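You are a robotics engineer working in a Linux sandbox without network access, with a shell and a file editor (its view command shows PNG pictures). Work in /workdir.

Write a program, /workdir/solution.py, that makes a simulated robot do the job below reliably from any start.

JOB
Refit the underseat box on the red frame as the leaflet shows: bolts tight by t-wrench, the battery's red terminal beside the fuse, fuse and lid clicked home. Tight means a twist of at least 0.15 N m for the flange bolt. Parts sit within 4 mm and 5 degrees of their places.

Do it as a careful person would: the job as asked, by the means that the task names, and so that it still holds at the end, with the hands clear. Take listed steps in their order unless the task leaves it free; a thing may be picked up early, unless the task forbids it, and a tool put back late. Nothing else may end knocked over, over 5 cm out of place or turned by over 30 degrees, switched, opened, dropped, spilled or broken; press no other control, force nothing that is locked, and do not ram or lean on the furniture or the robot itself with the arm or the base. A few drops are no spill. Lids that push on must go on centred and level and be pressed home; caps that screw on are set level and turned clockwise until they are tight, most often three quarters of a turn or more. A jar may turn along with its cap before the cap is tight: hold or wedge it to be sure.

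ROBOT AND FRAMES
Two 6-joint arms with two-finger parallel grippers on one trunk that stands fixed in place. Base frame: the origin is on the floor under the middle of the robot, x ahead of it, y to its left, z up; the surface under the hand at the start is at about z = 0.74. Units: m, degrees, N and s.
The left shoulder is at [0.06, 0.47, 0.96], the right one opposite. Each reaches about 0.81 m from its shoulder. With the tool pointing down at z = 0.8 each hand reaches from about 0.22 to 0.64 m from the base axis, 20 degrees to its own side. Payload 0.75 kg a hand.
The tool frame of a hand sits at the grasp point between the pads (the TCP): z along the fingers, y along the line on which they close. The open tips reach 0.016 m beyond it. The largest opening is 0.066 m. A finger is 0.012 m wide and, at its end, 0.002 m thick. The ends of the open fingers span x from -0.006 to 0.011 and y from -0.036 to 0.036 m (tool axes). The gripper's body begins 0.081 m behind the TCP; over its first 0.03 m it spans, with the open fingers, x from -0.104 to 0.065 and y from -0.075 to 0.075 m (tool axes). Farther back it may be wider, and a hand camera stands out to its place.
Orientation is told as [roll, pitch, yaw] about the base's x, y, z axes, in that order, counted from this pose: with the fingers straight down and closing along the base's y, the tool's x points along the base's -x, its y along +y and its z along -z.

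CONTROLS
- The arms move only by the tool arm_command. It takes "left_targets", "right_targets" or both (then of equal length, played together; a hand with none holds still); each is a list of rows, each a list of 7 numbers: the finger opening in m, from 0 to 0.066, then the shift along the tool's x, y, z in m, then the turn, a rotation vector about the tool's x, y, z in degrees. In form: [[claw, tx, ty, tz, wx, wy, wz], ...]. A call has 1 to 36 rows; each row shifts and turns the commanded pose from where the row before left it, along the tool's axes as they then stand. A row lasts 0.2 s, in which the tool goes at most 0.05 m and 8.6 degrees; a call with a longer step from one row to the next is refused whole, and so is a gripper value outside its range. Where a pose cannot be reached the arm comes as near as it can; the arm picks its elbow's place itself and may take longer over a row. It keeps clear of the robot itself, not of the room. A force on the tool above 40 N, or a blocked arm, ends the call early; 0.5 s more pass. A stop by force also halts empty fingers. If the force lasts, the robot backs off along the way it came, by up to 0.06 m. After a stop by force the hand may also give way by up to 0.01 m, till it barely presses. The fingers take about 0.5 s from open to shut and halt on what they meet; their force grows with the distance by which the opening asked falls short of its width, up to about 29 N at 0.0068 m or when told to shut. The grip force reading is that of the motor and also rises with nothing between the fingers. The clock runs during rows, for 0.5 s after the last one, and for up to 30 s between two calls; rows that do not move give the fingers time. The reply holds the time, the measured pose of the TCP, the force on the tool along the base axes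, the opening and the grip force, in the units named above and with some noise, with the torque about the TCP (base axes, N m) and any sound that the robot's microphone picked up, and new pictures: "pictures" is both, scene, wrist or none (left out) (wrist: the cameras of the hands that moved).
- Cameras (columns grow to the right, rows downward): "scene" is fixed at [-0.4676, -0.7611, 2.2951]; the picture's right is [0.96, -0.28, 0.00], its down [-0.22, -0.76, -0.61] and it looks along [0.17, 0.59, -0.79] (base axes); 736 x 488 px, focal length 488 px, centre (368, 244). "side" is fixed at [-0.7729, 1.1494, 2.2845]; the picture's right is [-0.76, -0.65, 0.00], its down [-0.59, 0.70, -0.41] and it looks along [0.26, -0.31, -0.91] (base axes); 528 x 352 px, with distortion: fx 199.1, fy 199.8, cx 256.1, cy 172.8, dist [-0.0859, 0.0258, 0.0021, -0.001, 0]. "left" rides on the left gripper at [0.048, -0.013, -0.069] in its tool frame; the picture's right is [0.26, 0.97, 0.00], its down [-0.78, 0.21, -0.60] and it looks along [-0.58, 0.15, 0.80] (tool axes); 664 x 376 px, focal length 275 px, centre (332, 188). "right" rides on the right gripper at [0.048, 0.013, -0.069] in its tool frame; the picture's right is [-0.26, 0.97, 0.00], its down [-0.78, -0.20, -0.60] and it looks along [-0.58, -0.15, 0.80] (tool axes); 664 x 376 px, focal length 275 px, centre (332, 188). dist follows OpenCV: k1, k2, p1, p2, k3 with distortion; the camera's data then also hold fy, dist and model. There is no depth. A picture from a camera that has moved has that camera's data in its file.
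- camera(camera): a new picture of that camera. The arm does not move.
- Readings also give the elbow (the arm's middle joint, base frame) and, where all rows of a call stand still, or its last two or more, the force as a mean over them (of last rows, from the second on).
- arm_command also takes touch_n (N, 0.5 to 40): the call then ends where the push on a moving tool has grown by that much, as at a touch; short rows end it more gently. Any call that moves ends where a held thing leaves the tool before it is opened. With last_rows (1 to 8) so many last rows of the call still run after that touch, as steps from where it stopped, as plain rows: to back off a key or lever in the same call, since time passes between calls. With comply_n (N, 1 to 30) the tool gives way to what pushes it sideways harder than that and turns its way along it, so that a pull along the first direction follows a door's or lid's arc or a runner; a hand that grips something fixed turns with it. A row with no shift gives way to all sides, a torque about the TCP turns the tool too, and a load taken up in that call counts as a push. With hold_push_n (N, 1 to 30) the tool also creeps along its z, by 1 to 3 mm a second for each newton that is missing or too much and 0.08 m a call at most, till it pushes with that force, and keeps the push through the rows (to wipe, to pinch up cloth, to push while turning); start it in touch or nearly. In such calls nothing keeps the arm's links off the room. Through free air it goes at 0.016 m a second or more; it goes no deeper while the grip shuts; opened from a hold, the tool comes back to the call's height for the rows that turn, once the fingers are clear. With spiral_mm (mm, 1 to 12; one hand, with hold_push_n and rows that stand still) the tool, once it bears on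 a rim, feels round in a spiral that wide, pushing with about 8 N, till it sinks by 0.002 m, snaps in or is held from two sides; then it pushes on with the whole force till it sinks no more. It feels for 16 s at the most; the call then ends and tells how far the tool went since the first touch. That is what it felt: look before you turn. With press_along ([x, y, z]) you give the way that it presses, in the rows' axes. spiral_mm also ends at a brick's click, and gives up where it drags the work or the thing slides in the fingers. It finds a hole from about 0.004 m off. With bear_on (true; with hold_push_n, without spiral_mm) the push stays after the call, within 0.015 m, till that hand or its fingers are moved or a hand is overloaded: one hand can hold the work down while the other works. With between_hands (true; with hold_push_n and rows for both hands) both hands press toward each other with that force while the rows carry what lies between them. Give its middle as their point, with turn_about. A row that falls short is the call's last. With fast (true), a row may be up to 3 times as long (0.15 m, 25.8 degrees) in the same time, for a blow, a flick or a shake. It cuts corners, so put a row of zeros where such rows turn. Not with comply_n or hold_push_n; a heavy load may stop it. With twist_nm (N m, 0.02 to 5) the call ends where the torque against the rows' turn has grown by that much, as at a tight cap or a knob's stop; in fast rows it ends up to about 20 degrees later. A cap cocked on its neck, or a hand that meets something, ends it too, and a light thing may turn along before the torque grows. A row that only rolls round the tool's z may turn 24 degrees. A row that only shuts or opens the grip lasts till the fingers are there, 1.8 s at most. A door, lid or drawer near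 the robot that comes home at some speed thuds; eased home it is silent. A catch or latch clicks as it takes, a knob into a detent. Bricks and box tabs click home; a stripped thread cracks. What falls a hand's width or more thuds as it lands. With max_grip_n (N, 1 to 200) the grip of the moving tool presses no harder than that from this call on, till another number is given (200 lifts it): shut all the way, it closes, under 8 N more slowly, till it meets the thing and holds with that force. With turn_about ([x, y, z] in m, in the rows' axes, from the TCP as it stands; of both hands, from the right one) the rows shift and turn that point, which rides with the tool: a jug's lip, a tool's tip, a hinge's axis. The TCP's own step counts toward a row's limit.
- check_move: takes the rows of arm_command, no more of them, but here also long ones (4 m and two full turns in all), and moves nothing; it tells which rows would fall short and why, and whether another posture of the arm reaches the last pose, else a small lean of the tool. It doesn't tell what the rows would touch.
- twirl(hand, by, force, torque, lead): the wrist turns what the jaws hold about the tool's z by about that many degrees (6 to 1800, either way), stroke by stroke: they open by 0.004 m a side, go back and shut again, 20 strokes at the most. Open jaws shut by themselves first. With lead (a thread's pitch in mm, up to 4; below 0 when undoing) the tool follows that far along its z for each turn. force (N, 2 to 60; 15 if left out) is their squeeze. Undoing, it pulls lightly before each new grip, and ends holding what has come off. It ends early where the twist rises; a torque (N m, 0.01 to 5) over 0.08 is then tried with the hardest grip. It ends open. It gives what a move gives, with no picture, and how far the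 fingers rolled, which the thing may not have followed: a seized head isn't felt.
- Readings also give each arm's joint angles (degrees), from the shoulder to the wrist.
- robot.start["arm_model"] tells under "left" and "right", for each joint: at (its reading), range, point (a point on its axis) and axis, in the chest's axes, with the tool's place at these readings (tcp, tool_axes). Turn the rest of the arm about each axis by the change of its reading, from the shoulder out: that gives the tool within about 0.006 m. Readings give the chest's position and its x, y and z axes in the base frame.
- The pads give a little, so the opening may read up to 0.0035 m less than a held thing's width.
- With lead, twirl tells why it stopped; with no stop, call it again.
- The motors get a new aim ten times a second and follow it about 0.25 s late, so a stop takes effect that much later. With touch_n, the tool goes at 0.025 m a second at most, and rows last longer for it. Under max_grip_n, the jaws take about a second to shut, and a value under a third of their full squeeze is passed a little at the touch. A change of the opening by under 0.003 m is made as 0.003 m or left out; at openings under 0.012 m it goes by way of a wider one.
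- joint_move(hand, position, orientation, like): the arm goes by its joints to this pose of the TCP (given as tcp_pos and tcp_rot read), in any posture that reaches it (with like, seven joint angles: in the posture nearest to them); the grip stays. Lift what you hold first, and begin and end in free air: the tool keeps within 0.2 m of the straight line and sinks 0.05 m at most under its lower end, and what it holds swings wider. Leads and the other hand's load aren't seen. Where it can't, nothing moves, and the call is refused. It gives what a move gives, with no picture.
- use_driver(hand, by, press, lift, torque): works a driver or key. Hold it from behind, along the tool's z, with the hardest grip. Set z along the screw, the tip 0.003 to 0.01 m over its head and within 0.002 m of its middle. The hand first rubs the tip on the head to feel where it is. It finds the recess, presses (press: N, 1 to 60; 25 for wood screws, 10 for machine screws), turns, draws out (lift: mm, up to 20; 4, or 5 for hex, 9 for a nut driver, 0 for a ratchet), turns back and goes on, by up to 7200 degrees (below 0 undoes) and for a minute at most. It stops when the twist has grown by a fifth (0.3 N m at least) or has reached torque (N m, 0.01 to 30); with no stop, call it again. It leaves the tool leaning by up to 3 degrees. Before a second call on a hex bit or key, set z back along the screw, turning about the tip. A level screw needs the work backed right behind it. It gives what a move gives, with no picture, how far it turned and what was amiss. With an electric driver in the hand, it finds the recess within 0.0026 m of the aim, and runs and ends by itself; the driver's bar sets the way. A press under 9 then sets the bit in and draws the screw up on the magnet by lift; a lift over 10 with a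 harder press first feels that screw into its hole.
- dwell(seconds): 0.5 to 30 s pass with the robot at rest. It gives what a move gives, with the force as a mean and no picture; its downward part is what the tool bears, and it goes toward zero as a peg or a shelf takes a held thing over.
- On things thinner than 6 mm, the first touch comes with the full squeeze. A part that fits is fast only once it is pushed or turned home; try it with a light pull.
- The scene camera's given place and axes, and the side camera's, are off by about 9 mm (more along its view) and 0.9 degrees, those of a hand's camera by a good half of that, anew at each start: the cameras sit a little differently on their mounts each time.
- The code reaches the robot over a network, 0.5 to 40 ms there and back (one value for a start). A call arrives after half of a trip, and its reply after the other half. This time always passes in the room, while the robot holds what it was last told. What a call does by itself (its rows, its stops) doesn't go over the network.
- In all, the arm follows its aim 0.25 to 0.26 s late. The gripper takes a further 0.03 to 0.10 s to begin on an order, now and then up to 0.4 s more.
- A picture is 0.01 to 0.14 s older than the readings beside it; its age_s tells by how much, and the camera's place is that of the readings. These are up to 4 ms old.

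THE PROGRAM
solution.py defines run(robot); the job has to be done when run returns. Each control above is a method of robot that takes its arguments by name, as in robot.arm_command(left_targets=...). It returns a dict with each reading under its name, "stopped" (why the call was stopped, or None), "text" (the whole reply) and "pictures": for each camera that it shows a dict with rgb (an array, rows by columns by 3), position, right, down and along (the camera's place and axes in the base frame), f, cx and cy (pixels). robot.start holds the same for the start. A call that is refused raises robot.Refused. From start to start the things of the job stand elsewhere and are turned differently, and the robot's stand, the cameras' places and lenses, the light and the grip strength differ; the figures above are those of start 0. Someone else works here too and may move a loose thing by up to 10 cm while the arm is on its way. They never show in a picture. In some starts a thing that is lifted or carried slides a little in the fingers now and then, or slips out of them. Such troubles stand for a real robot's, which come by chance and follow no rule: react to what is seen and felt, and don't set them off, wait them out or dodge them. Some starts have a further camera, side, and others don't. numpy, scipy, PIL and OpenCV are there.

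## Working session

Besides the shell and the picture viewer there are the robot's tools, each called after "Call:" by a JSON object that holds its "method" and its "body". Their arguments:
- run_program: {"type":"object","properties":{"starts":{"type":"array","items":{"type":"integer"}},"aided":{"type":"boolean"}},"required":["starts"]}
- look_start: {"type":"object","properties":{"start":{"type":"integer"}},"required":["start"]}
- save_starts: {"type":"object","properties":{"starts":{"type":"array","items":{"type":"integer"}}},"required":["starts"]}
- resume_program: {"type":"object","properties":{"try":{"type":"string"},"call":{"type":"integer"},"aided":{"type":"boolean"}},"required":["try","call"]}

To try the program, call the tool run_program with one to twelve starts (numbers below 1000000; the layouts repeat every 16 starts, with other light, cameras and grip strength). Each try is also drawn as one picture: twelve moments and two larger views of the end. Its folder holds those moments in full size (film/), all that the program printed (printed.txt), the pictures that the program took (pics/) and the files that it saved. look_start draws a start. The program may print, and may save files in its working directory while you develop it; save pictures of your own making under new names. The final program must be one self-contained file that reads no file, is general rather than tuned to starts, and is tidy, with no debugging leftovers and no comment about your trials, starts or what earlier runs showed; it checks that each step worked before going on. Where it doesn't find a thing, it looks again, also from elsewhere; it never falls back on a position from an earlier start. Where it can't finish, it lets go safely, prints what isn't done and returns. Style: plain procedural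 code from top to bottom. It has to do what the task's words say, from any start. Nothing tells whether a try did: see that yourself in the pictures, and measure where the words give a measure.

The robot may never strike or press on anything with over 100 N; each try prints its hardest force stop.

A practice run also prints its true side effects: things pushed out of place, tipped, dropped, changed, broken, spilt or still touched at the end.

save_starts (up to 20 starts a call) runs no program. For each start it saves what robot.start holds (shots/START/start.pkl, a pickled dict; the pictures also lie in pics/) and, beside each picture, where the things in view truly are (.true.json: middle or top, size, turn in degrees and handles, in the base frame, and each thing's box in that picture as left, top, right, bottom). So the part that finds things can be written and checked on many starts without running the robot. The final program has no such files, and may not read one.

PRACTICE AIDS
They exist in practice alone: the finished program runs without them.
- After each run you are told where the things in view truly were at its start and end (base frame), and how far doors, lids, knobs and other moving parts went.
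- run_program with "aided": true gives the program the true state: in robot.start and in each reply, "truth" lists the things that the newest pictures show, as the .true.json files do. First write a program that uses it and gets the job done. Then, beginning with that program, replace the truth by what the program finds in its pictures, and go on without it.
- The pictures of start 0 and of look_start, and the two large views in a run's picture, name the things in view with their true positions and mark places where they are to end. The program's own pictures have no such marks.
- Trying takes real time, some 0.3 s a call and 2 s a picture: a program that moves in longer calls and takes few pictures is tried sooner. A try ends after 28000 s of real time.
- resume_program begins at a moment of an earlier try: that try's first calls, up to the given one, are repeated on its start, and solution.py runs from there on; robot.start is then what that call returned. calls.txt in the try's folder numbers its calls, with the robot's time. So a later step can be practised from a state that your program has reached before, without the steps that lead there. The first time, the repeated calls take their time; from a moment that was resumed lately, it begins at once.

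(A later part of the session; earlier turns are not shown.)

```bash
cd /workdir && cat src/p7.py src/p7a.py src/p7b.py src/p7c.py
```

```text
# ------------------------------------------------- survey and calibration

def survey():
    for h in HANDS[::-1]:
        park(h)
    WORLD['unseen'] = UNSEEN
    views = survey_half('left') + survey_half('right')
    del WORLD['unseen']
    return views


def survey_half(h):
    """Pictures of one half of the bench from high up, in postures that differ as much as they can."""
    chosen = [ARM[h]['q']]
    for y, x in product((0.55, 0.4, 0.25, 0.1, -0.05), (0.28, 0.4, 0.52, 0.64)):
        tries = (solve(h, look_pose(h, np.array([x, y * SIDE[h], NOW['table']]), *how), parked(h), 10)
                 for how in RANDOM.uniform((0.26, 0, -180, -180), (0.5, 42, 180, 180), (400, 4)))
        options = [q for q in tries if q is not None and -80 < q[0] * SIDE[h] < 25 and abs(q[3]) < 110
                   and abs(q[5]) < 130 and 0.02 < clearance(h, q, 0.066) < 0.07]
        options.sort(key=lambda q: np.linalg.norm((q - chosen) * [1, 2, 1.5, 1, 1, 0.5], axis=1).min())
        chosen += options[-1:]
    views, left = [], chosen[1:]
    while left:
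        travel(h, left.pop(np.argmin(np.abs(left - ARM[h]['q']).max(1))), 0.066)
        views.append(snap(h))
    park(h)
    return views


def plan_view(view, image, corner, size, z, pixel):
    """An image of a view as seen from above on the level z: rows run along x, columns along y.
    Gives it, the part of it that the view covers, and the map from it to the picture."""
    camera = view['camera']
    to_picture = LENS @ camera[:3, :3].T @ np.c_[Y * pixel, X * pixel, np.r_[corner, z] - camera[:3, 3]]
    flat, free = (cv2.warpPerspective(layer, to_picture, size[::-1], flags=cv2.INTER_LINEAR | cv2.WARP_INVERSE_MAP)
                  for layer in (image, view['free']))
    rows, columns = np.ogrid[:size[0], :size[1]]
    depth = to_picture[2, 0] * columns + to_picture[2, 1] * rows + to_picture[2, 2]
    return flat, (free > 0) & (depth > 0.02) & (depth < 0.65), to_picture


def features(view):
    """Marks that can be recognised from another side: their rays in the camera's frame, and their looks."""
    corner = on_plane(view['camera'], [[332, 130]], NOW['table'])[0, :2] - 0.4
    grey = cv2.cvtColor(view['rgb'], cv2.COLOR_RGB2GRAY)
    flat, covered, to_picture = plan_view(view, grey, corner, (800, 800), NOW['table'], MM)
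    sift = cv2.SIFT_create(2500, contrastThreshold=0.008, edgeThreshold=8, enable_precise_upscale=True)
    found = sift.detect(cv2.GaussianBlur(flat, (0, 0), 0.6), cv2.erode(np.uint8(covered), np.ones((11, 11))))
    keys = [cv2.KeyPoint(*place, size, 0, 0, octave) for place, size, octave
            in sorted({(k.pt, k.size, k.octave) for k in found}) if 2 < size < 18]
    if len(keys) < 2:
        return np.zeros((0, 3)), np.zeros((0, 128), np.float32)
    keys, looks = sift.compute(flat, keys)
    sights = unit(np.array([(*k.pt, 1) for k in keys]) @ (np.linalg.inv(LENS) @ to_picture).T)
    return sights, np.sqrt(looks / (looks.sum(1, keepdims=True) + 1e-9))


def matches(views):
    """The marks that two views share: for each, the two views' numbers and the two rays."""
    marks = [features(view) for view in views]
    ground = []
    for view, (sights, _) in zip(views, marks):
        d = sights @ view['camera'][:3, :3].T
        ground.append(view['camera'][:3, 3] + d * (NOW['table'] + 0.02 - view['camera'][2, 3]) / d[:, 2:])
    rows = []
    for i, j in combinations(range(len(views)), 2):
        if min(len(ground[i]), len(ground[j])) > 10 and apart(views[i]['camera'], views[j]['camera']) > 0.03:
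            alike = marks[i][1] @ marks[j][1].T
            a = np.flatnonzero(alike.max(1) > 0.9)
            alike = alike[a] * (cdist(ground[i][a], ground[j]) < 0.12)
            b, first = alike.argmax(1), alike.max(1)
            mutual = first >= alike.max(0, initial=0)[b]
            alike[np.arange(len(a)), b] = 0
            good = mutual & (first > 0.9) & (1 - first < 0.55 * (1 - alike.max(1)))
            if good.sum() > 7:
                rows += [(i, j, marks[i][0][k], marks[j][0][n], good.sum()) for k, n in zip(a[good], b[good])]
    return [np.array(column) for column in zip(*rows)]


def meetings(cameras, i, j, sights_i, sights_j):
    """Where the two rays of each match meet, by how many pixels they miss, and the pixels per m of height."""
    a, b = (np.einsum('nij,nj->ni', cameras[k, :3, :3], s) for k, s in ((i, sights_i), (j, sights_j)))
    base, normal = cameras[j, :3, 3] - cameras[i, :3, 3], np.cross(a, b)
    square = np.sum(normal ** 2, 1) + 1e-6
    far_a, far_b = (np.sum(np.cross(base, d) * normal, 1) / square for d in (b, a))
    points = cameras[i, :3, 3] + (a * far_a[:, None] + base + b * far_b[:, None]) / 2
    spread = np.hypot(*(np.linalg.norm(np.cross(base, d), axis=1) for d in (a, b)))
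    return points, FOCAL * np.sum(base * normal, 1) / spread, FOCAL * np.sqrt(square) / 0.5


def calibrate(views):
    """Find how each arm leans, how far its joints are off and how its camera sits, so that all views agree
    with each other and with a level bench. Gives the marks' places."""
    i, j, sights_i, sights_j, shared = matches(views)
    doubt = np.tile([1.5, 1.5, 1, 0.3, 0.3, 0.02] + [1, 1, 1, 2.5, 2.5, 2] + [4, 4, 9, 0.3, 0.3, 0.3], 2)

    def observe(x):
        for h, part in zip(HANDS, x.reshape(2, 3, 6)):
            base = about(SHOULDER[h], rot(part[0, 3:], 1))
            bias = (fk(h, AHEAD) - base @ fk(h, AHEAD + part[1]))[:3, 3] + part[0, :3] * MM
            ARM[h].update(base=base, bias=bias, offsets=part[1], mount=MOUNT[h] @ twist(part[2]))
        cameras = np.array([tool_at(v['hand'], v['q']) @ ARM[v['hand']]['mount'] for v in views])
        points, misses, sharpness = meetings(cameras, i, j, sights_i, sights_j)
        return np.r_[misses, (points[:, 2] - NOW['table']) * sharpness], points

    x = np.zeros(36)
    for scale in (40, 25, 15, 10, 6, 4, 3, 2, 1.5, 1, 0.9, 0.8, 0.8, 0.8):
        slopes = np.transpose([observe(x + step)[0] for step in np.diag(doubt) * 0.01])
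        errors, points = observe(x)
        slopes = (slopes - errors[:, None]) / 0.01
        on_bench = (np.abs(points[:, 2] - NOW['table']) < 0.004) * (scale < 1) * 0.5
        weights = np.r_[np.ones(len(i)), on_bench] / np.tile(1 + shared / 20, 2) / (1 + (errors / scale) ** 2) ** 2
        x -= doubt * np.linalg.solve((slopes.T * weights) @ slopes + np.eye(36), (slopes.T * weights) @ errors + x / doubt)
    errors, points = observe(x)
    for view in views:
        place_view(view)
    good = np.abs(errors[:len(i)]) < 1
    return points[good]


# ----------------------------------------------------------- finding things

def plan_edges(view, corner, size, z, pixel, contrast):
    """The edges in a plan view: their strength, and a vector with twice the angle of their normal."""
    flat, covered, _ = plan_view(view, log_image(view), corner, size, z, pixel)
    yy, xy, xx = products(flat)
    strength = np.sqrt(xx + yy) + 1e-6
    return np.dstack([xx + yy, xx - yy, 2 * xy]) / (strength * (strength + contrast))[..., None], np.uint8(covered)


def edge_map(views, corner, size, z, pixel):
    """The edges that the views agree on at the level z."""
    total, count = np.zeros((*size, 2), np.float32), np.zeros((*size, 1), np.float32)
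    for view in views:
        edges, covered = plan_edges(view, corner, size, z, pixel, 0.04)
        covered = cv2.erode(covered, np.ones((3, 3)))[..., None]
        total += edges[..., 1:] * covered
        count += covered
    return total / (count + 1)


def peaks(image, window):
    found = np.argwhere((image == cv2.dilate(image, np.ones((window, window)))) & (image > 0))
    return found[np.argsort(-image[tuple(found.T)])]


def specks(views, centre, reach):
    """The places within `reach` where the views agree on something small, the most marked first."""
    pixel, z = 1.5 * MM, NOW['table'] + 0.009
    corner, size = np.asarray(centre[:2]) - reach, tuple(int(n) for n in 2 * reach * np.ones(2) / pixel)
    layers = []
    for view in views:
        edges, covered = plan_edges(view, corner, size, z, pixel, 0.1)
        edges = cv2.GaussianBlur(edges, (0, 0), 1.8)
        all_round = edges[..., 0] - np.hypot(edges[..., 1], edges[..., 2])
        layers.append(np.uint8(np.where(cv2.erode(covered, np.ones((9, 9))), np.clip(all_round * 500, 0, 254), 255)))
    layers = np.sort(layers, 0)
    count = np.sum(layers < 255, 0)
    median = np.take_along_axis(layers, count[None] // 2, 0)[0]
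    return [np.r_[corner + cell * pixel, z] for cell in peaks(cv2.blur(np.float32(median * (count > 2)), (2, 2)), 9)]


def candidates(views, model, R, centre, reach, count, floor=0):
    """Where a shape, turned by R and then about the vertical, may lie within `reach` of a place: the
    edges that it shows from above are matched with those of the views."""
    P = resting(model, R, np.zeros(3))
    above = dict(camera=pose(DOWN, 0.8 * Z), free=np.ones((HEIGHT, WIDTH)))
    points, normals, weights = seen_edges(above, model, P)
    near = np.abs(points[:, 2:] - points[:, 2]) < 0.0045
    chosen = near[np.argmax(near @ weights)]
    points, normals, weights = points[chosen], normals[chosen] * [-1, 1], weights[chosen]
    radius = np.linalg.norm(points[:, :2], axis=1).max()
    pixel = np.clip(radius / 40, MM, 2 * MM)
    half = int(radius / pixel) + 3
    corner = np.asarray(centre[:2]) - reach - half * pixel
    size = tuple(int(n) for n in 2 * (reach * np.ones(2) / pixel + half) + 1)
    edges = edge_map(views, corner, size, NOW['table'] + floor + points[:, 2].mean(), pixel)
    best, best_yaw = -1, 0
    for yaw in np.arange(0, 360, np.degrees(2.5 * pixel / radius)):
        template = np.zeros((2 * half + 1, 2 * half + 1, 2), np.float32)
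        double = np.radians(2 * (bearing(normals.T) + yaw))
        cells = np.round(points @ rz(yaw).T / pixel).astype(int) + half
        np.add.at(template, (cells[:, 0], cells[:, 1]), np.c_[np.cos(double), np.sin(double)] * weights[:, None])
        match = cv2.matchTemplate(edges, cv2.GaussianBlur(template, (0, 0), 0.8), cv2.TM_CCORR) / weights.sum()
        best, best_yaw = np.maximum(best, match), np.where(match > best, yaw, best_yaw)
    return [pose(rz(best_yaw[i, j]), np.r_[corner + (np.array([i, j]) + half) * pixel, NOW['table'] + floor]) @ P
            for i, j in peaks(best, 13)[:count]]


BOLTS = ['bolt %d' % n for n in (1, 2, 3, 4)]
BENCH = np.array([0.52, 0]), np.array([0.28, 0.66])    # the middle and the half size of what the hands can reach
SURE = 0.27                                            # a large thing that fits with this score is there
LIKELY, CERTAIN = 0.36, 0.45                           # the same for the likeness of a small one
COLOURS = np.array([[1, 1, 1], [2, 0, -2], [-1, 2, -1]]).T * [1 / 3, 0.7, 0.7]


def put(name, P):
    """Note where a thing is."""
    PLACE[name] = P
    WORLD[name] = kind(name)['blocks'](P)


def middle(name, P=None):
    return at(PLACE[name] if P is None else P, np.array(kind(name)['centre']) * MM)


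def floors(place):
    """The heights above the table of what a small thing may lie on around a place."""
    heights = np.arange(30) * MM
    columns = [np.r_[xy, NOW['table'] + 0.5 * MM] + heights[:, None] * Z for xy in ring(6, 4) * MM + place[:2]]
    return {(heights + MM)[distances(c, BOLTS + ['fuse', 'astray']) < 0].max(initial=0) for c in columns}


def redness(views, points):
    colours = [cv2.remap(view['rgb'], np.float32(project(view['camera'], points))[None], None, cv2.INTER_LINEAR)
               for view in views]
    return np.mean(np.log(np.array(colours) + 25.0) @ [1, -0.5, -0.5])


def distinctness(view, model, T):
    """How much the colours within a shape's outline differ from all around it, and from those of wood."""
    pixels = np.clip(project(view['camera'], at(T, model['points'])), 0, [WIDTH - 1, HEIGHT - 1])
    corner = np.maximum(pixels.min(0) - 10, 0).astype(int)
    part = tuple(slice(a, int(b) + 10) for a, b in zip(corner, pixels.max(0)))[::-1]
    free, image = view['free'][part], log_image(dict(rgb=view['rgb'][part]))
    mask = np.zeros_like(free)
    for faces in model['solids']:
        own = (model['points'] @ faces[:, :3].T - faces[:, 3]).max(1) < 0.1 * MM
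        cv2.fillConvexPoly(mask, cv2.convexHull(np.int32((pixels[own] - corner) * 8 + 0.5)), 1, shift=3)
    away = cv2.distanceTransform(1 - mask, cv2.DIST_L2, 3)
    inside, around = image[cv2.erode(mask, np.ones((3, 3))) * free > 0], image[(away > 2.5) & (away < 8)]
    if min(len(inside), len(around)) < 10:
        return 0
    gaps = np.percentile(cdist(inside[::len(inside) // 300 + 1] @ COLOURS, around @ COLOURS), 3, axis=1)
    return 0.5 * np.mean(gaps / (gaps + 0.08)) - 0.3 * max(0, np.percentile(inside @ [1, 0, -1], 75))


def likeness(name, views, T):
    """The pose near T of the fuse or a bolt, and how well its edges and colours bear it out."""
    model = kind(name)['model']
    T, score = refine(views, model, T, [1, 1, 0.7, 3, 3, 6], (1.3, 1, 1, 0, 0, 0))
    return T, score + sum(distinctness(view, model, T) for view in views) / max(len(views), 1)


def fit_small(name, views, place):
    """The pose and likeness of a bolt or fuse that lies, in whatever way, close to a place."""
    K, views = kind(name), showing(views, place)[:3]
    grid = np.pad(lattice((-11, 11), (-11, 11), (0, 0), 1.4) / MM, ((0, 0), (0, 3)))
    found = []
    for R, floor in product(K['lies'], floors(place)):
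        for yaw in range(0, 360 if abs(R[2, 2]) < 0.9 else 180, 18):
            T = resting(K['model'], rz(yaw) @ R, np.r_[place[:2], NOW['table'] + floor])
            scores = edge_scores(views, K['model'], T, grid, 1.3)[0]
            found.append((scores.max(), shift(grid[scores.argmax(), :3] * MM) @ T))
    found.sort(key=lambda fit: -fit[0])
    P, score = max((likeness(name, views, T) for _, T in found[:8]), key=lambda fit: fit[1])
    centre = middle(name, P)
    misses = sum(np.linalg.norm(centre - other) < 0.008 for other in NOW['missed'])
    taken = distances(centre[None], ('table', 'astray', name))[0] < 0.002
    return P, 0 if taken or misses > 2 else score


def fit_large(name, views, P):
    """The pose of a thing that stands at about P, or there the other way round, and its score."""
    views, spread = showing(views, middle(name, P))[:6], [2.5, 2.5, 1, 0.3, 0.3, 1.5]
    P, score = max((refine(views, kind(name)['model'], P @ pose(rz(turn)), spread) for turn in (0, 180)),
                   key=lambda fit: fit[1])
    if name == 'battery' and views:
        pad = lattice((-16, 6), (34, 54), (86.7, 86.7), 4)
        if redness(views, at(P, pad)) > redness(views, at(P, pad * [1, -1, 1])):
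            P, score = refine(views, BATTERY, P @ pose(rz(180)), spread)
    return P, score


def find_large(name, views, centre, reach):
    """Find a thing in the views within `reach` of a place; tells if it is there."""
    floor = STAND_FLOOR * MM * (name == 'wrench')
    fits = [fit_large(name, views, P) for P in candidates(views, kind(name)['model'], np.eye(3), centre, reach, 3, floor)]
    P, score = max(fits, key=lambda fit: fit[1], default=(None, 0))
    print('   found', name, P is not None and desc(P), round(score, 2))  # DBG
    if score > SURE:
        put(name, P)
    return score > SURE


def find_small(names, views, centre, reach):
    """Look closer at each place where the views hint at the fuse or a bolt, until these are all found."""
    if names == ['fuse']:
        places = [middle('fuse', P) for P in candidates(views, FUSE, ry(87), centre, reach, 15, 0.003)]
    else:
        places = specks(views, centre, reach)[:int(20 + 60 * np.max(reach))]
    close, tried, fits = [], [], []
    for place in places:
        if sum(score > CERTAIN for _, score in fits) == len(names):
            break
        covered = distances(place + np.outer([0, 0.02], Z), ('table', 'rack', 'astray')).min() < 0.003
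        if covered or any(np.linalg.norm(place - other) < 0.007 for other in tried):
            continue
        tried.append(place)
        if len(showing(close, place, 0.26)) < 2:
            close = close[-20:] + look(place, 0.19, 2, ('astray',), (0, 35))
        P, score = fit_small(names[0], close, place)
        print('   speck', names[0], (place * 1000).round(), desc(P), round(score, 2), NOW['is'](names[0], P))  # DBG
        same = [fit for fit in fits if np.linalg.norm(middle(names[0], fit[0]) - middle(names[0], P)) < 0.011]
        if score > max([LIKELY] + [fit[1] for fit in same]):
            fits = [fit for fit in fits if not any(fit is other for other in same)] + [(P, score)]
    for name, (P, _) in zip(names, sorted(fits, key=lambda fit: -fit[1])):
        put(name, P)
    return len(fits) >= len(names)


def map_room(marks):
    """From the marks of the survey: the free part of the bench, the leaning leaflet and the room's side."""
    R = rz(wrap(bearing(PLACE['frame'][:3, 0]), 90))
    bench = marks[np.abs(marks[:, 2] - NOW['table']) < 0.002] @ R
    low, high = np.percentile(bench, (0.3, 99.7), axis=0) / MM
    NOW['spots'] = lattice((low[0] + 25, high[0] - 25), (low[1] + 25, high[1] - 25), [NOW['table'] / MM] * 2, 15) @ R.T
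    side = min(-620, low[1] - 70, at(PLACE['box'], outline('box'))[:, 1].min() / MM - 70)
    WORLD['room'] = [TRUNK, block(np.eye(4), (-600, 600), (-1200, side), (0, 2000))]
    heights = marks[:, 2] - NOW['table']
    raised = marks[(heights > 0.025) & (heights < 0.13) & (distances(marks, ('table',)) > 0.02)] - Z * NOW['table']
    best = (0,)
    for yaw in np.arange(-40, 40, 0.5):
        T = pose(rz(yaw) @ ry(-LEAFLET_SLOPE), Z * NOW['table'])
        local = raised @ T[:3, :3]
        for depth in local[::len(local) // 100 + 1, 2]:
            flat = local[np.abs(local[:, 2] - depth) < 0.003]
            best = max(best, (len(flat), T, flat), key=lambda b: b[0])
    if best[0] > 7:
        (_, right, front), (_, left, _) = np.percentile(best[2], (2, 98), axis=0) / MM
        foot = -front / np.tan(np.radians(LEAFLET_SLOPE))
        WORLD['room'].append(block(best[1], (foot, foot + 335), (min(right, left - 450), max(left, right + 450)),
                                   (front - 200, front + 6)))


def explore():
    """Calibrate the arms and find everything."""
    WORLD.clear()
    PLACE.clear()
    WORLD['room'] = UNSEEN
    views = survey()
    marks = calibrate(views)
    for name in ('frame', 'box', 'battery', 'lid', 'rack', 'wrench'):
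        if not find_large(name, views, *BENCH):
            raise Failed('the %s was not found' % name)
    stand = pose(rz(bearing(PLACE['rack'][:3, 0])), np.r_[PLACE['wrench'][:2, 3], NOW['table']])
    put('stand', stand)
    map_room(marks)
    find_small(['fuse'], views, *BENCH)
    find_small(BOLTS, views, *BENCH)


def seek(name):
    """Find a thing that isn't where it was: around that place, else anywhere on the bench."""
    def find(views, centre, reach):
        return find_small([name], views, centre, reach) if 'lies' in kind(name) else find_large(name, views, centre, reach)

    WORLD.pop(name, None)
    if name in PLACE:
        centre = np.r_[middle(name)[:2], NOW['table']]
        size = np.linalg.norm(outline(name) - np.array(kind(name)['centre']) * MM, axis=1).max() / MM
        WORLD['astray'] = [block(shift(centre), *[(-size - 100, size + 100)] * 2, (0, min(2 * size, 120)))]
    found = name in PLACE and find(look(centre, 0.3, 6, list(WORLD), (0, 30)), centre, 0.14) or find(survey(), *BENCH)
    WORLD.pop('astray', None)
    if not found:
        raise Failed('the %s was not found' % name)


def in_place(name, views):
    """Tell if the views show a thing about where it is believed to be, and note where exactly."""
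    if 'lies' in kind(name):
        P, score = fit_small(name, views, middle(name))
    else:
        P, score = refine(showing(views, middle(name)), kind(name)['model'], PLACE[name], [3, 3, 0.5, 0.2, 0.2, 2.5])
    if views: print('   see', name, desc(P), round(score, 2), NOW['is'](name, P))  # DBG
    there = score > (LIKELY if 'lies' in kind(name) else SURE)
    if there:
        put(name, P)
    return there


def locate(name):
    """Look where a thing is now, and also its large neighbours: someone may have moved them."""
    for attempt in range(3):
        if name in WORLD:
            views = look(middle(name), 0.16 if 'lies' in kind(name) else 0.22, 2, (name,))
            if in_place(name, views):
                break
        seek(name)
    else:
        raise Failed('the %s was not found' % name)
    for other in ('battery', 'lid'):
        if other != name and other not in FITTED and np.linalg.norm((middle(other) - middle(name))[:2]) < 0.27:
            if not (other in WORLD and (in_place(other, showing(views, middle(other), 0.3))
                                        or in_place(other, look(middle(other), 0.25, 2, (other,))))):
                seek(other)
```

```bash
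cd /workdir && export OMP_NUM_THREADS=1; python dev/stops.py 059_start1,059_start2,059_start4,059_start5,059_start7 2 2>&1 | cut -c1-220 | head -150; cat dev/dbg.py dev/mk.sh dev/stop.py dev/short.py dev/stops.py
```

```text
059_start1 223 stopped in row 5 (left hand): the force on the tool passed i rows 20
    493.3 [0.5381, 0.0131, 0.9711] [1.6, -39.2, -1.0] F [11.6, -15.8, -2.5] M [0.01, 0.29, 0.1] [-52.6  56.8  23.3  31.8  76.6 -53.1]
    494.8 [0.541, 0.0144, 0.9518] [2.0, -38.8, -1.3] F [7.1, -10.1, -2.4] M [0.25, 0.07, 0.16] [-52.3  56.5  27.4  32.   73.6 -54.6]
        [543.7  13.2 996.5] [-52.3  55.   23.2  32.5  75.1 -53.6]
        [ 542.9   14.6 1018.3] [-52.3  52.6  24.2  32.6  74.5 -54.1]
        [ 543.    14.4 1015.9] [-52.3  52.3  25.2  32.7  73.9 -54.5]
        [ 543.2   14.3 1013.4] [-52.3  52.1  26.1  32.9  73.3 -54.9]
        [ 543.2   14.3 1010.9] [-52.3  51.8  27.1  33.   72.7 -55.3]
        [ 543.5   14.  1007.6] [-52.3  51.6  28.1  33.2  72.  -55.8]
059_start2 260 stopped in row 3 (left hand): the force on the tool passed i rows 13
    580.8 [0.5371, 0.0013, 0.9634] [-1.4, -42.9, 1.8] F [21.4, -30.2, -4.3] M [0.11, 0.32, 0.11] [-53.9  55.5  29.   35.6  70.7 -59.7]
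    581.9 [0.5356, 0.0011, 0.9516] [-0.9, -42.1, 1.5] F [-6.8, 8.7, -5.9] M [-0.12, -0.19, -0.11] [-53.9  55.5  30.8  35.3  69.9 -60.4]
        [539.7   0.8 995.2] [-53.9  52.9  29.1  36.4  69.8 -60.2]
        [539.8   1.3 994.5] [-53.9  52.6  29.8  36.4  69.4 -60.4]
        [539.9   1.9 993.7] [-53.8  52.3  30.5  36.5  69.  -60.7]
        [539.9   2.5 993. ] [-53.8  52.   31.2  36.6  68.7 -60.9]
059_start4 144 stopped in row 6 (right hand): the force on the tool passed  rows 36
    331.3 [0.6514, -0.3606, 0.8759] [1.2, 30.7, 174.1] F [6.9, 1.2, -7.6] M [0.53, 0.32, -0.09] [  14.2   37.2   75.4  -17.7   39.9 -148.8]
    333.9 [0.6422, -0.3579, 0.8804] [2.2, 27.0, 174.0] F [-15.5, -4.3, -4.0] M [0.38, 0.21, 0.08] [  14.7   37.1   73.4  -15.9   45.8 -150.1]
        [ 658.1 -358.   915.2] [  14.2   34.4   73.6  -17.    41.5 -149.5]
        [ 657.8 -358.3  925.3] [  14.2   33.6   72.8  -16.5   42.8 -150.1]
        [ 657.4 -358.7  935.4] [  14.2   32.9   72.   -16.1   44.2 -150.8]
        [ 657.1 -359.   945.5] [  14.2   32.3   71.2  -15.6   45.7 -151.4]
        [ 648.1 -357.4  942.8] [  15.    31.3   73.2  -17.5   46.  -150.4]
        [ 643.  -353.9  947. ] [  15.8   30.3   74.2  -18.9   46.3 -149.6]
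        [ 637.9 -350.5  951.2] [  16.6   29.3   75.2  -20.3   46.6 -148.8]
059_start4 147 stopped in row 7 (right hand): the force on the tool passed  rows 36
    335.5 [0.6433, -0.3589, 0.881] [1.9, 27.2, 173.5] F [7.3, 3.9, -7.9] M [0.45, 0.14, -0.01] [  14.5   37.1   73.3  -15.8   45.6 -149.9]
    338.4 [0.6365, -0.3584, 0.8966] [2.7, 23.8, 172.9] F [-0.2, 0.8, -2.2] M [0.33, 0.29, 0.01] [  14.7   36.8   69.8  -14.    52.9 -151.2]
        [ 649.5 -356.2  919.6] [  14.6   34.3   71.4  -15.3   47.2 -150.5]
        [ 649.1 -356.5  929.7] [  14.6   33.6   70.6  -14.9   48.6 -151. ]
        [ 648.7 -356.8  939.8] [  14.6   33.    69.8  -14.6   50.1 -151.6]
        [ 648.2 -357.1  949.9] [  14.5   32.4   68.8  -14.3   51.5 -152.1]
        [ 645.8 -358.4  960. ] [  14.5   31.3   68.8  -14.3   52.4 -152.1]
        [ 643.2 -359.8  970. ] [  14.5   30.2   68.8  -14.3   53.3 -152.1]
        [ 640.5 -361.1  979.9] [  14.5   29.1   68.8  -14.3   54.2 -152.1]
        [ 635.9 -363.2  994.6] [  14.5   27.5   68.8  -14.3   55.5 -152.1]
059_start5 134 stopped in row 7 (right hand): the force on the tool passed  rows 9
    289.1 [0.4898, -0.0239, 1.0091] [9.5, 34.5, -89.9] F [7.1, 6.3, -3.1] M [-0.13, 0.87, 0.06] [ 40.1  34.5  55.9  21.8  60.6 127. ]
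    291.0 [0.4891, -0.0247, 0.974] [9.3, 32.9, -93.5] F [-3.1, -3.1, -3.4] M [0.0, 0.37, -0.04] [ 41.1  34.7  61.7  19.3  54.5 130.1]
        [ 489.5  -23.4 1046.5] [ 40.7  30.4  57.5  20.6  57.2 126.8]
        [ 489.7  -23.3 1045.3] [ 40.8  30.1  58.2  20.1  56.3 127.1]
        [ 489.9  -23.2 1044.1] [ 41.   29.9  58.9  19.7  55.4 127.5]
        [ 490.   -23.1 1042.9] [ 41.1  29.6  59.6  19.3  54.6 127.9]
        [ 490.2  -23.1 1041.7] [ 41.3  29.4  60.3  18.8  53.7 128.3]
        [ 490.3  -23.  1040.5] [ 41.5  29.2  61.   18.3  52.9 128.8]
        [ 490.4  -22.9 1039.3] [ 41.6  29.   61.6  17.9  52.  129.2]
        [ 490.4  -22.9 1039.3] [ 41.6  29.   61.6  17.9  52.  129.2]
059_start5 137 stopped in row 14 (right hand): the force on the tool passed rows 36
    292.7 [0.4879, -0.025, 0.9732] [8.9, 32.7, -93.7] F [-3.1, -3.2, -9.0] M [-0.04, 0.61, -0.01] [ 41.1  34.7  61.7  19.3  54.8 130.2]
    297.3 [0.4967, -0.0486, 1.023] [9.3, 30.2, -89.1] F [0.5, 0.3, -1.7] M [-0.08, 0.66, 0.07] [ 38.4  34.4  51.9  18.6  68.1 126.9]
        [ 491.   -24.5 1024.9] [ 41.   31.1  59.8  19.1  55.2 129.3]
        [ 490.8  -25.4 1028.4] [ 40.9  30.8  59.6  19.   55.5 129.3]
        [ 490.6  -26.3 1031.8] [ 40.9  30.5  59.5  19.   55.8 129.4]
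        [ 489.8  -26.8 1041.8] [ 40.9  30.4  57.9  18.7  57.5 129.9]
        [ 489.   -27.3 1051.8] [ 40.9  30.2  56.2  18.4  59.3 130.5]
        [ 488.1  -27.9 1061.7] [ 40.8  30.2  54.3  18.1  61.1 131. ]
        [ 489.9  -26.2 1050.1] [ 40.8  32.3  52.4  17.9  63.  131.6]
        [ 489.3  -26.5 1060.1] [ 40.8  32.4  50.2  17.7  64.9 132.1]
        [ 487.6  -34.  1083.5] [ 40.2  30.2  50.1  18.3  65.8 129.9]
        [ 489.5  -40.  1085. ] [ 39.5  29.9  50.   18.6  66.7 127.9]
        [ 491.4  -45.9 1086.5] [ 38.9  29.7  50.   18.9  67.5 125.9]
        [ 493.1  -51.9 1088. ] [ 38.2  29.5  50.   19.1  68.4 123.9]
        [ 494.7  -57.8 1089.6] [ 37.5  29.2  49.9  19.4  69.2 121.9]
        [ 496.3  -63.8 1091.1] [ 36.9  29.   49.9  19.6  70.1 119.9]
        [ 497.7  -69.7 1092.7] [ 36.2  28.7  49.9  19.9  70.9 117.9]
059_start7 290 stopped in row 3 (left hand): the force on the tool passed i rows 3
    546.9 [0.4452, 0.0296, 0.8655] [4.1, 23.2, 94.8] F [-3.9, 6.4, 35.4] M [0.1, 0.0, -0.17] [ -42.6   42.8   64.8  -21.8   59.5 -127.4]
    548.0 [0.4451, 0.0339, 0.8498] [5.2, 21.9, 95.5] F [6.0, -5.1, 2.3] M [0.09, 0.1, -0.19] [ -42.3   44.3   65.   -21.6   59.5 -127.6]
        [446.6  28.5 870.4] [ -42.6   42.5   64.4  -21.6   59.6 -127.6]
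        [446.6  28.5 870.4] [ -42.6   42.5   64.4  -21.6   59.6 -127.6]
        [446.6  28.5 870.4] [ -42.6   42.5   64.4  -21.6   59.6 -127.6]
import pickle,time,traceback
np.set_printoptions(suppress=True,linewidth=200,precision=3)
import builtins
_DBG=open('debug.txt','w',buffering=1)
def print(*a,**k):
    builtins.print(*a,file=_DBG)
    if a and str(a[0]).startswith(('Not done','Done','RESULT')): builtins.print(*[str(x)[:600] for x in a])
    if a and a[0]=='Trouble:': TROUBLES.append(str(a[1])[:70])
TROUBLES=[];LOG=[];EXTRA=[];PICS=[];SEEN=set()
_call,_snap=call,snap
def call(control,**kw):
    r=_call(control,**kw)
    if 'truth' in r: NOW['truth']=r['truth']
    for l in r['text'].split('\n'):
        k=l.split(':')[0]
        if not any(s in k for s in('_tcp','_force','_torque','_gap','_joint','_elbow','chest','allow a turn','mean force','age_s','camera','picture','taken','stops so far')) and k!='t' and l.strip(): print('   [%d %s] %s'%(BASE[0]+len(LOG)+1,control,l[:300]))
    LOG.append((control,kw,{k:v for k,v in r.items() if k not in('pictures',)}))
    return r
def snap(h):
    v=_snap(h);v['call']=len(LOG);v['truth']=NOW.get('truth');v['t']=NOW['read']['t'];v['other']=joints(OTHER[h]);PICS.append({k:x for k,x in v.items() if k not in('rgb','free')});return v
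def dump():
    pickle.dump(dict(log=LOG,pics=PICS,arm=ARM,world=WORLD,place=PLACE,extra=EXTRA,now={k:v for k,v in NOW.items() if k not in('robot','is','spy')}),open('log.pkl','wb'))
def desc(T): return '%s tilt %.1f az %.1f yaw %.1f'%((T[:3,3]*1000).round(1),slant(T[:3,2]),bearing(T[:3,2]),bearing(T[:3,0]))
def show(tag,h):
    r=NOW['read'];print('[%d]'%len(LOG),tag,'t',r['t'],'pad',(at(here(h),PAD)*1000).round(1),'miss',((at(here(h),PAD)-at(goal(h),PAD))*1000).round(1),'dq',(joints(h)-ARM[h]['q']).round(1),'F',r[h+'_wrist_force'],'M',r[h+'_ft_torque'],'gap',r[h+'_finger_gap'],r[h+'_finger_force'])
def tell(*names):
    for t in NOW.get('truth') or []:
        if any(n in t['name'] for n in names): print('   truth',t['name'],t['centre'],t['yaw'],t['tilt'],{k:v for k,v in t.items() if k not in('name','centre','yaw','tilt','size','box','foot_top_z')})
_settle=settle
def settle(h,T,point=PAD,*a,**k):
    n=len(LOG);r=_settle(h,T,point,*a,**k)
    print('   settle',r,len(LOG)-n,((at(here(h),point)-at(T,point))*1000).round(1),rvec((here(h)@inv(T))[:3,:3]).round(1));return r
NAMES={'box':'underseat box','battery':'slim battery','lid':'battery lid','fuse':'fuse block','bolt':'flange bolt','wrench':'short t-wrench'}
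def truly(name,P):
    "nearest true thing of that kind in the recent pictures"
    n=name.split()[0];m=KIND[n]['model']['points'];c=at(P,(m.min(0)+m.max(0))/2)
    for v in PICS[::-1][:12]:
        L=[(np.linalg.norm(c-t['centre']),i,t) for i,t in enumerate(v['truth'] or []) if t['name']==NAMES[n]]
        if L and min(L)[0]<0.03:
            t=min(L)[2];return '| TRUE off %s yaw %.0f tilt %.0f'%(((c-t['centre'])*1000).round(1),t['yaw'],t['tilt'])
    return '| none'
def spy(h):
    if 'truth' not in NOW: return ''
    snap(h);return truly(ARM[h]['thing'],held(h))
NOW['is']=truly;NOW['spy']=spy
import glob,os
BASE=[0];STOP=[99];TRIES=[9]
_do=do
def state(): return dict(arm=ARM,world=WORLD,place=PLACE,fitted=FITTED,threads={n:(p,[{k:v[k] for k in('hand','q')} for v in V]) for n,(p,V) in THREADS.items()},now={k:v for k,v in NOW.items() if k not in('robot','is','spy')},random=RANDOM.bit_generator.state)
def do(step,arguments):
    k=next((i for i,s in enumerate(STEPS) if s[1:]==(step,arguments)),-1)
    if k>=0:
        call('dwell',seconds=0.5)
        pickle.dump(dict(state(),k=k,calls=BASE[0]+len(LOG)),open('ck_%02d.pkl'%k,'wb'))
    print('== step',k,STEPS[k][0] if k>=0 else 'end','call',BASE[0]+len(LOG),'t',NOW['read']['t'],'cpu %.0f'%time.process_time(),'pics',len(PICS),time.strftime('%H:%M:%S'))
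    if k>=STOP[0]: return False
    def traced(*a):
        try: step(*a)
        except Failed: print(''.join(traceback.format_exc().splitlines(True)[3::2][:0]),[f.name for f in traceback.extract_tb(sys.exc_info()[2])]);raise
    n=[0]
    def limited(*a):
        n[0]+=1
        if n[0]>TRIES[0] and k>=0: raise KeyboardInterrupt
        traced(*a)
    try: return _do(limited,arguments)
    except KeyboardInterrupt: return False
import sys
_run,_begin=run,begin
def resume(robot):
    for f in sorted(glob.glob('/workdir/runs/*/ck_*.pkl'),key=os.path.getmtime)[::-1]:
        D=pickle.load(open(f,'rb'));r=D['now']['read']
        if abs(r['t']-robot.start['t'])<0.35 and np.abs(np.subtract(r['left_tcp_pos'],robot.start['left_tcp_pos'])).max()<0.002:
            ARM.update(D['arm']);WORLD.update(D['world']);PLACE.update(D['place']);FITTED.update(D['fitted']);THREADS.update(D.get('threads',{}));NOW.update(D['now']);RANDOM.bit_generator.state=D['random']
            NOW.update(robot=robot,read=robot.start);cv2.setNumThreads(1);BASE[0]=D['calls'];print('resumed',f);return D['k']
    raise RuntimeError('no checkpoint at %s'%robot.start['t'])
def run(robot):
    try:
        if robot.start['t']==0: return _run(robot)
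        left=STEPS[resume(robot):]
        while left and do(*left[0][1:]): left.pop(0)
        do(recover,())
        print('Not done: '+left[0][0] if left else 'Done.')
    except BaseException: print(traceback.format_exc());raise
    finally:
        print('RESULT t',NOW['read']['t'],'cpu %.0f'%time.process_time(),'calls',len(LOG),'pics',len(PICS),'troubles',TROUBLES);dump()
#!/bin/bash
# usage: mk.sh [dev modules...]  -> solution.py = src/p*.py + dev modules
cd /workdir; f=""; for a in "$@"; do f="$f dev/$a.py"; done; cat src/p*.py $f > solution.py; python -c "import ast;ast.parse(open('solution.py').read())"
STOP[0]=99;TRIES[0]=3
STEPS[2:12]=[]
"stops.py RUN [max]: the calls that were stopped, with their rows as joints"
import sys;sys.path.insert(0,'/workdir/dev')
from off import *
np.set_printoptions(precision=1)
for run in sys.argv[1].split(','):
    V,L=load(run,lambda v:False);k=0
    for i,(n,kw,r) in enumerate(L):
        if r.get('stopped') and 'torque' not in r['stopped']:
            k+=1
            if k>int(sys.argv[2]): break
            h='left' if 'left_targets' in kw else 'right';p=next(x[2] for x in L[i-1::-1] if 'left_tcp_pos' in x[2])
            print(run,i+1,r['stopped'][:60],'rows',len(kw[h+'_targets']))
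            for x in(p,r): print('   ',x['t'],x[h+'_tcp_pos'],x[h+'_tcp_rot'],'F',x[h+'_wrist_force'],'M',x[h+'_ft_torque'],np.delete(x[h+'_joint angles'],2)*JOINT_SIGN[h])
            NOW['read']=p;q=joints(h);T=fk(h,aim(h,q))
            for row in kw[h+'_targets'][:int(r['stopped'].split('row ')[1].split()[0])+1][:24]:
                T=T@twist(np.r_[np.array(row[1:4])*1000,row[4:]]);q2=ik(h,T,q,-20)
                if q2 is not None: q=q2
                print('       ',T[:3,3]*1000,q)
```

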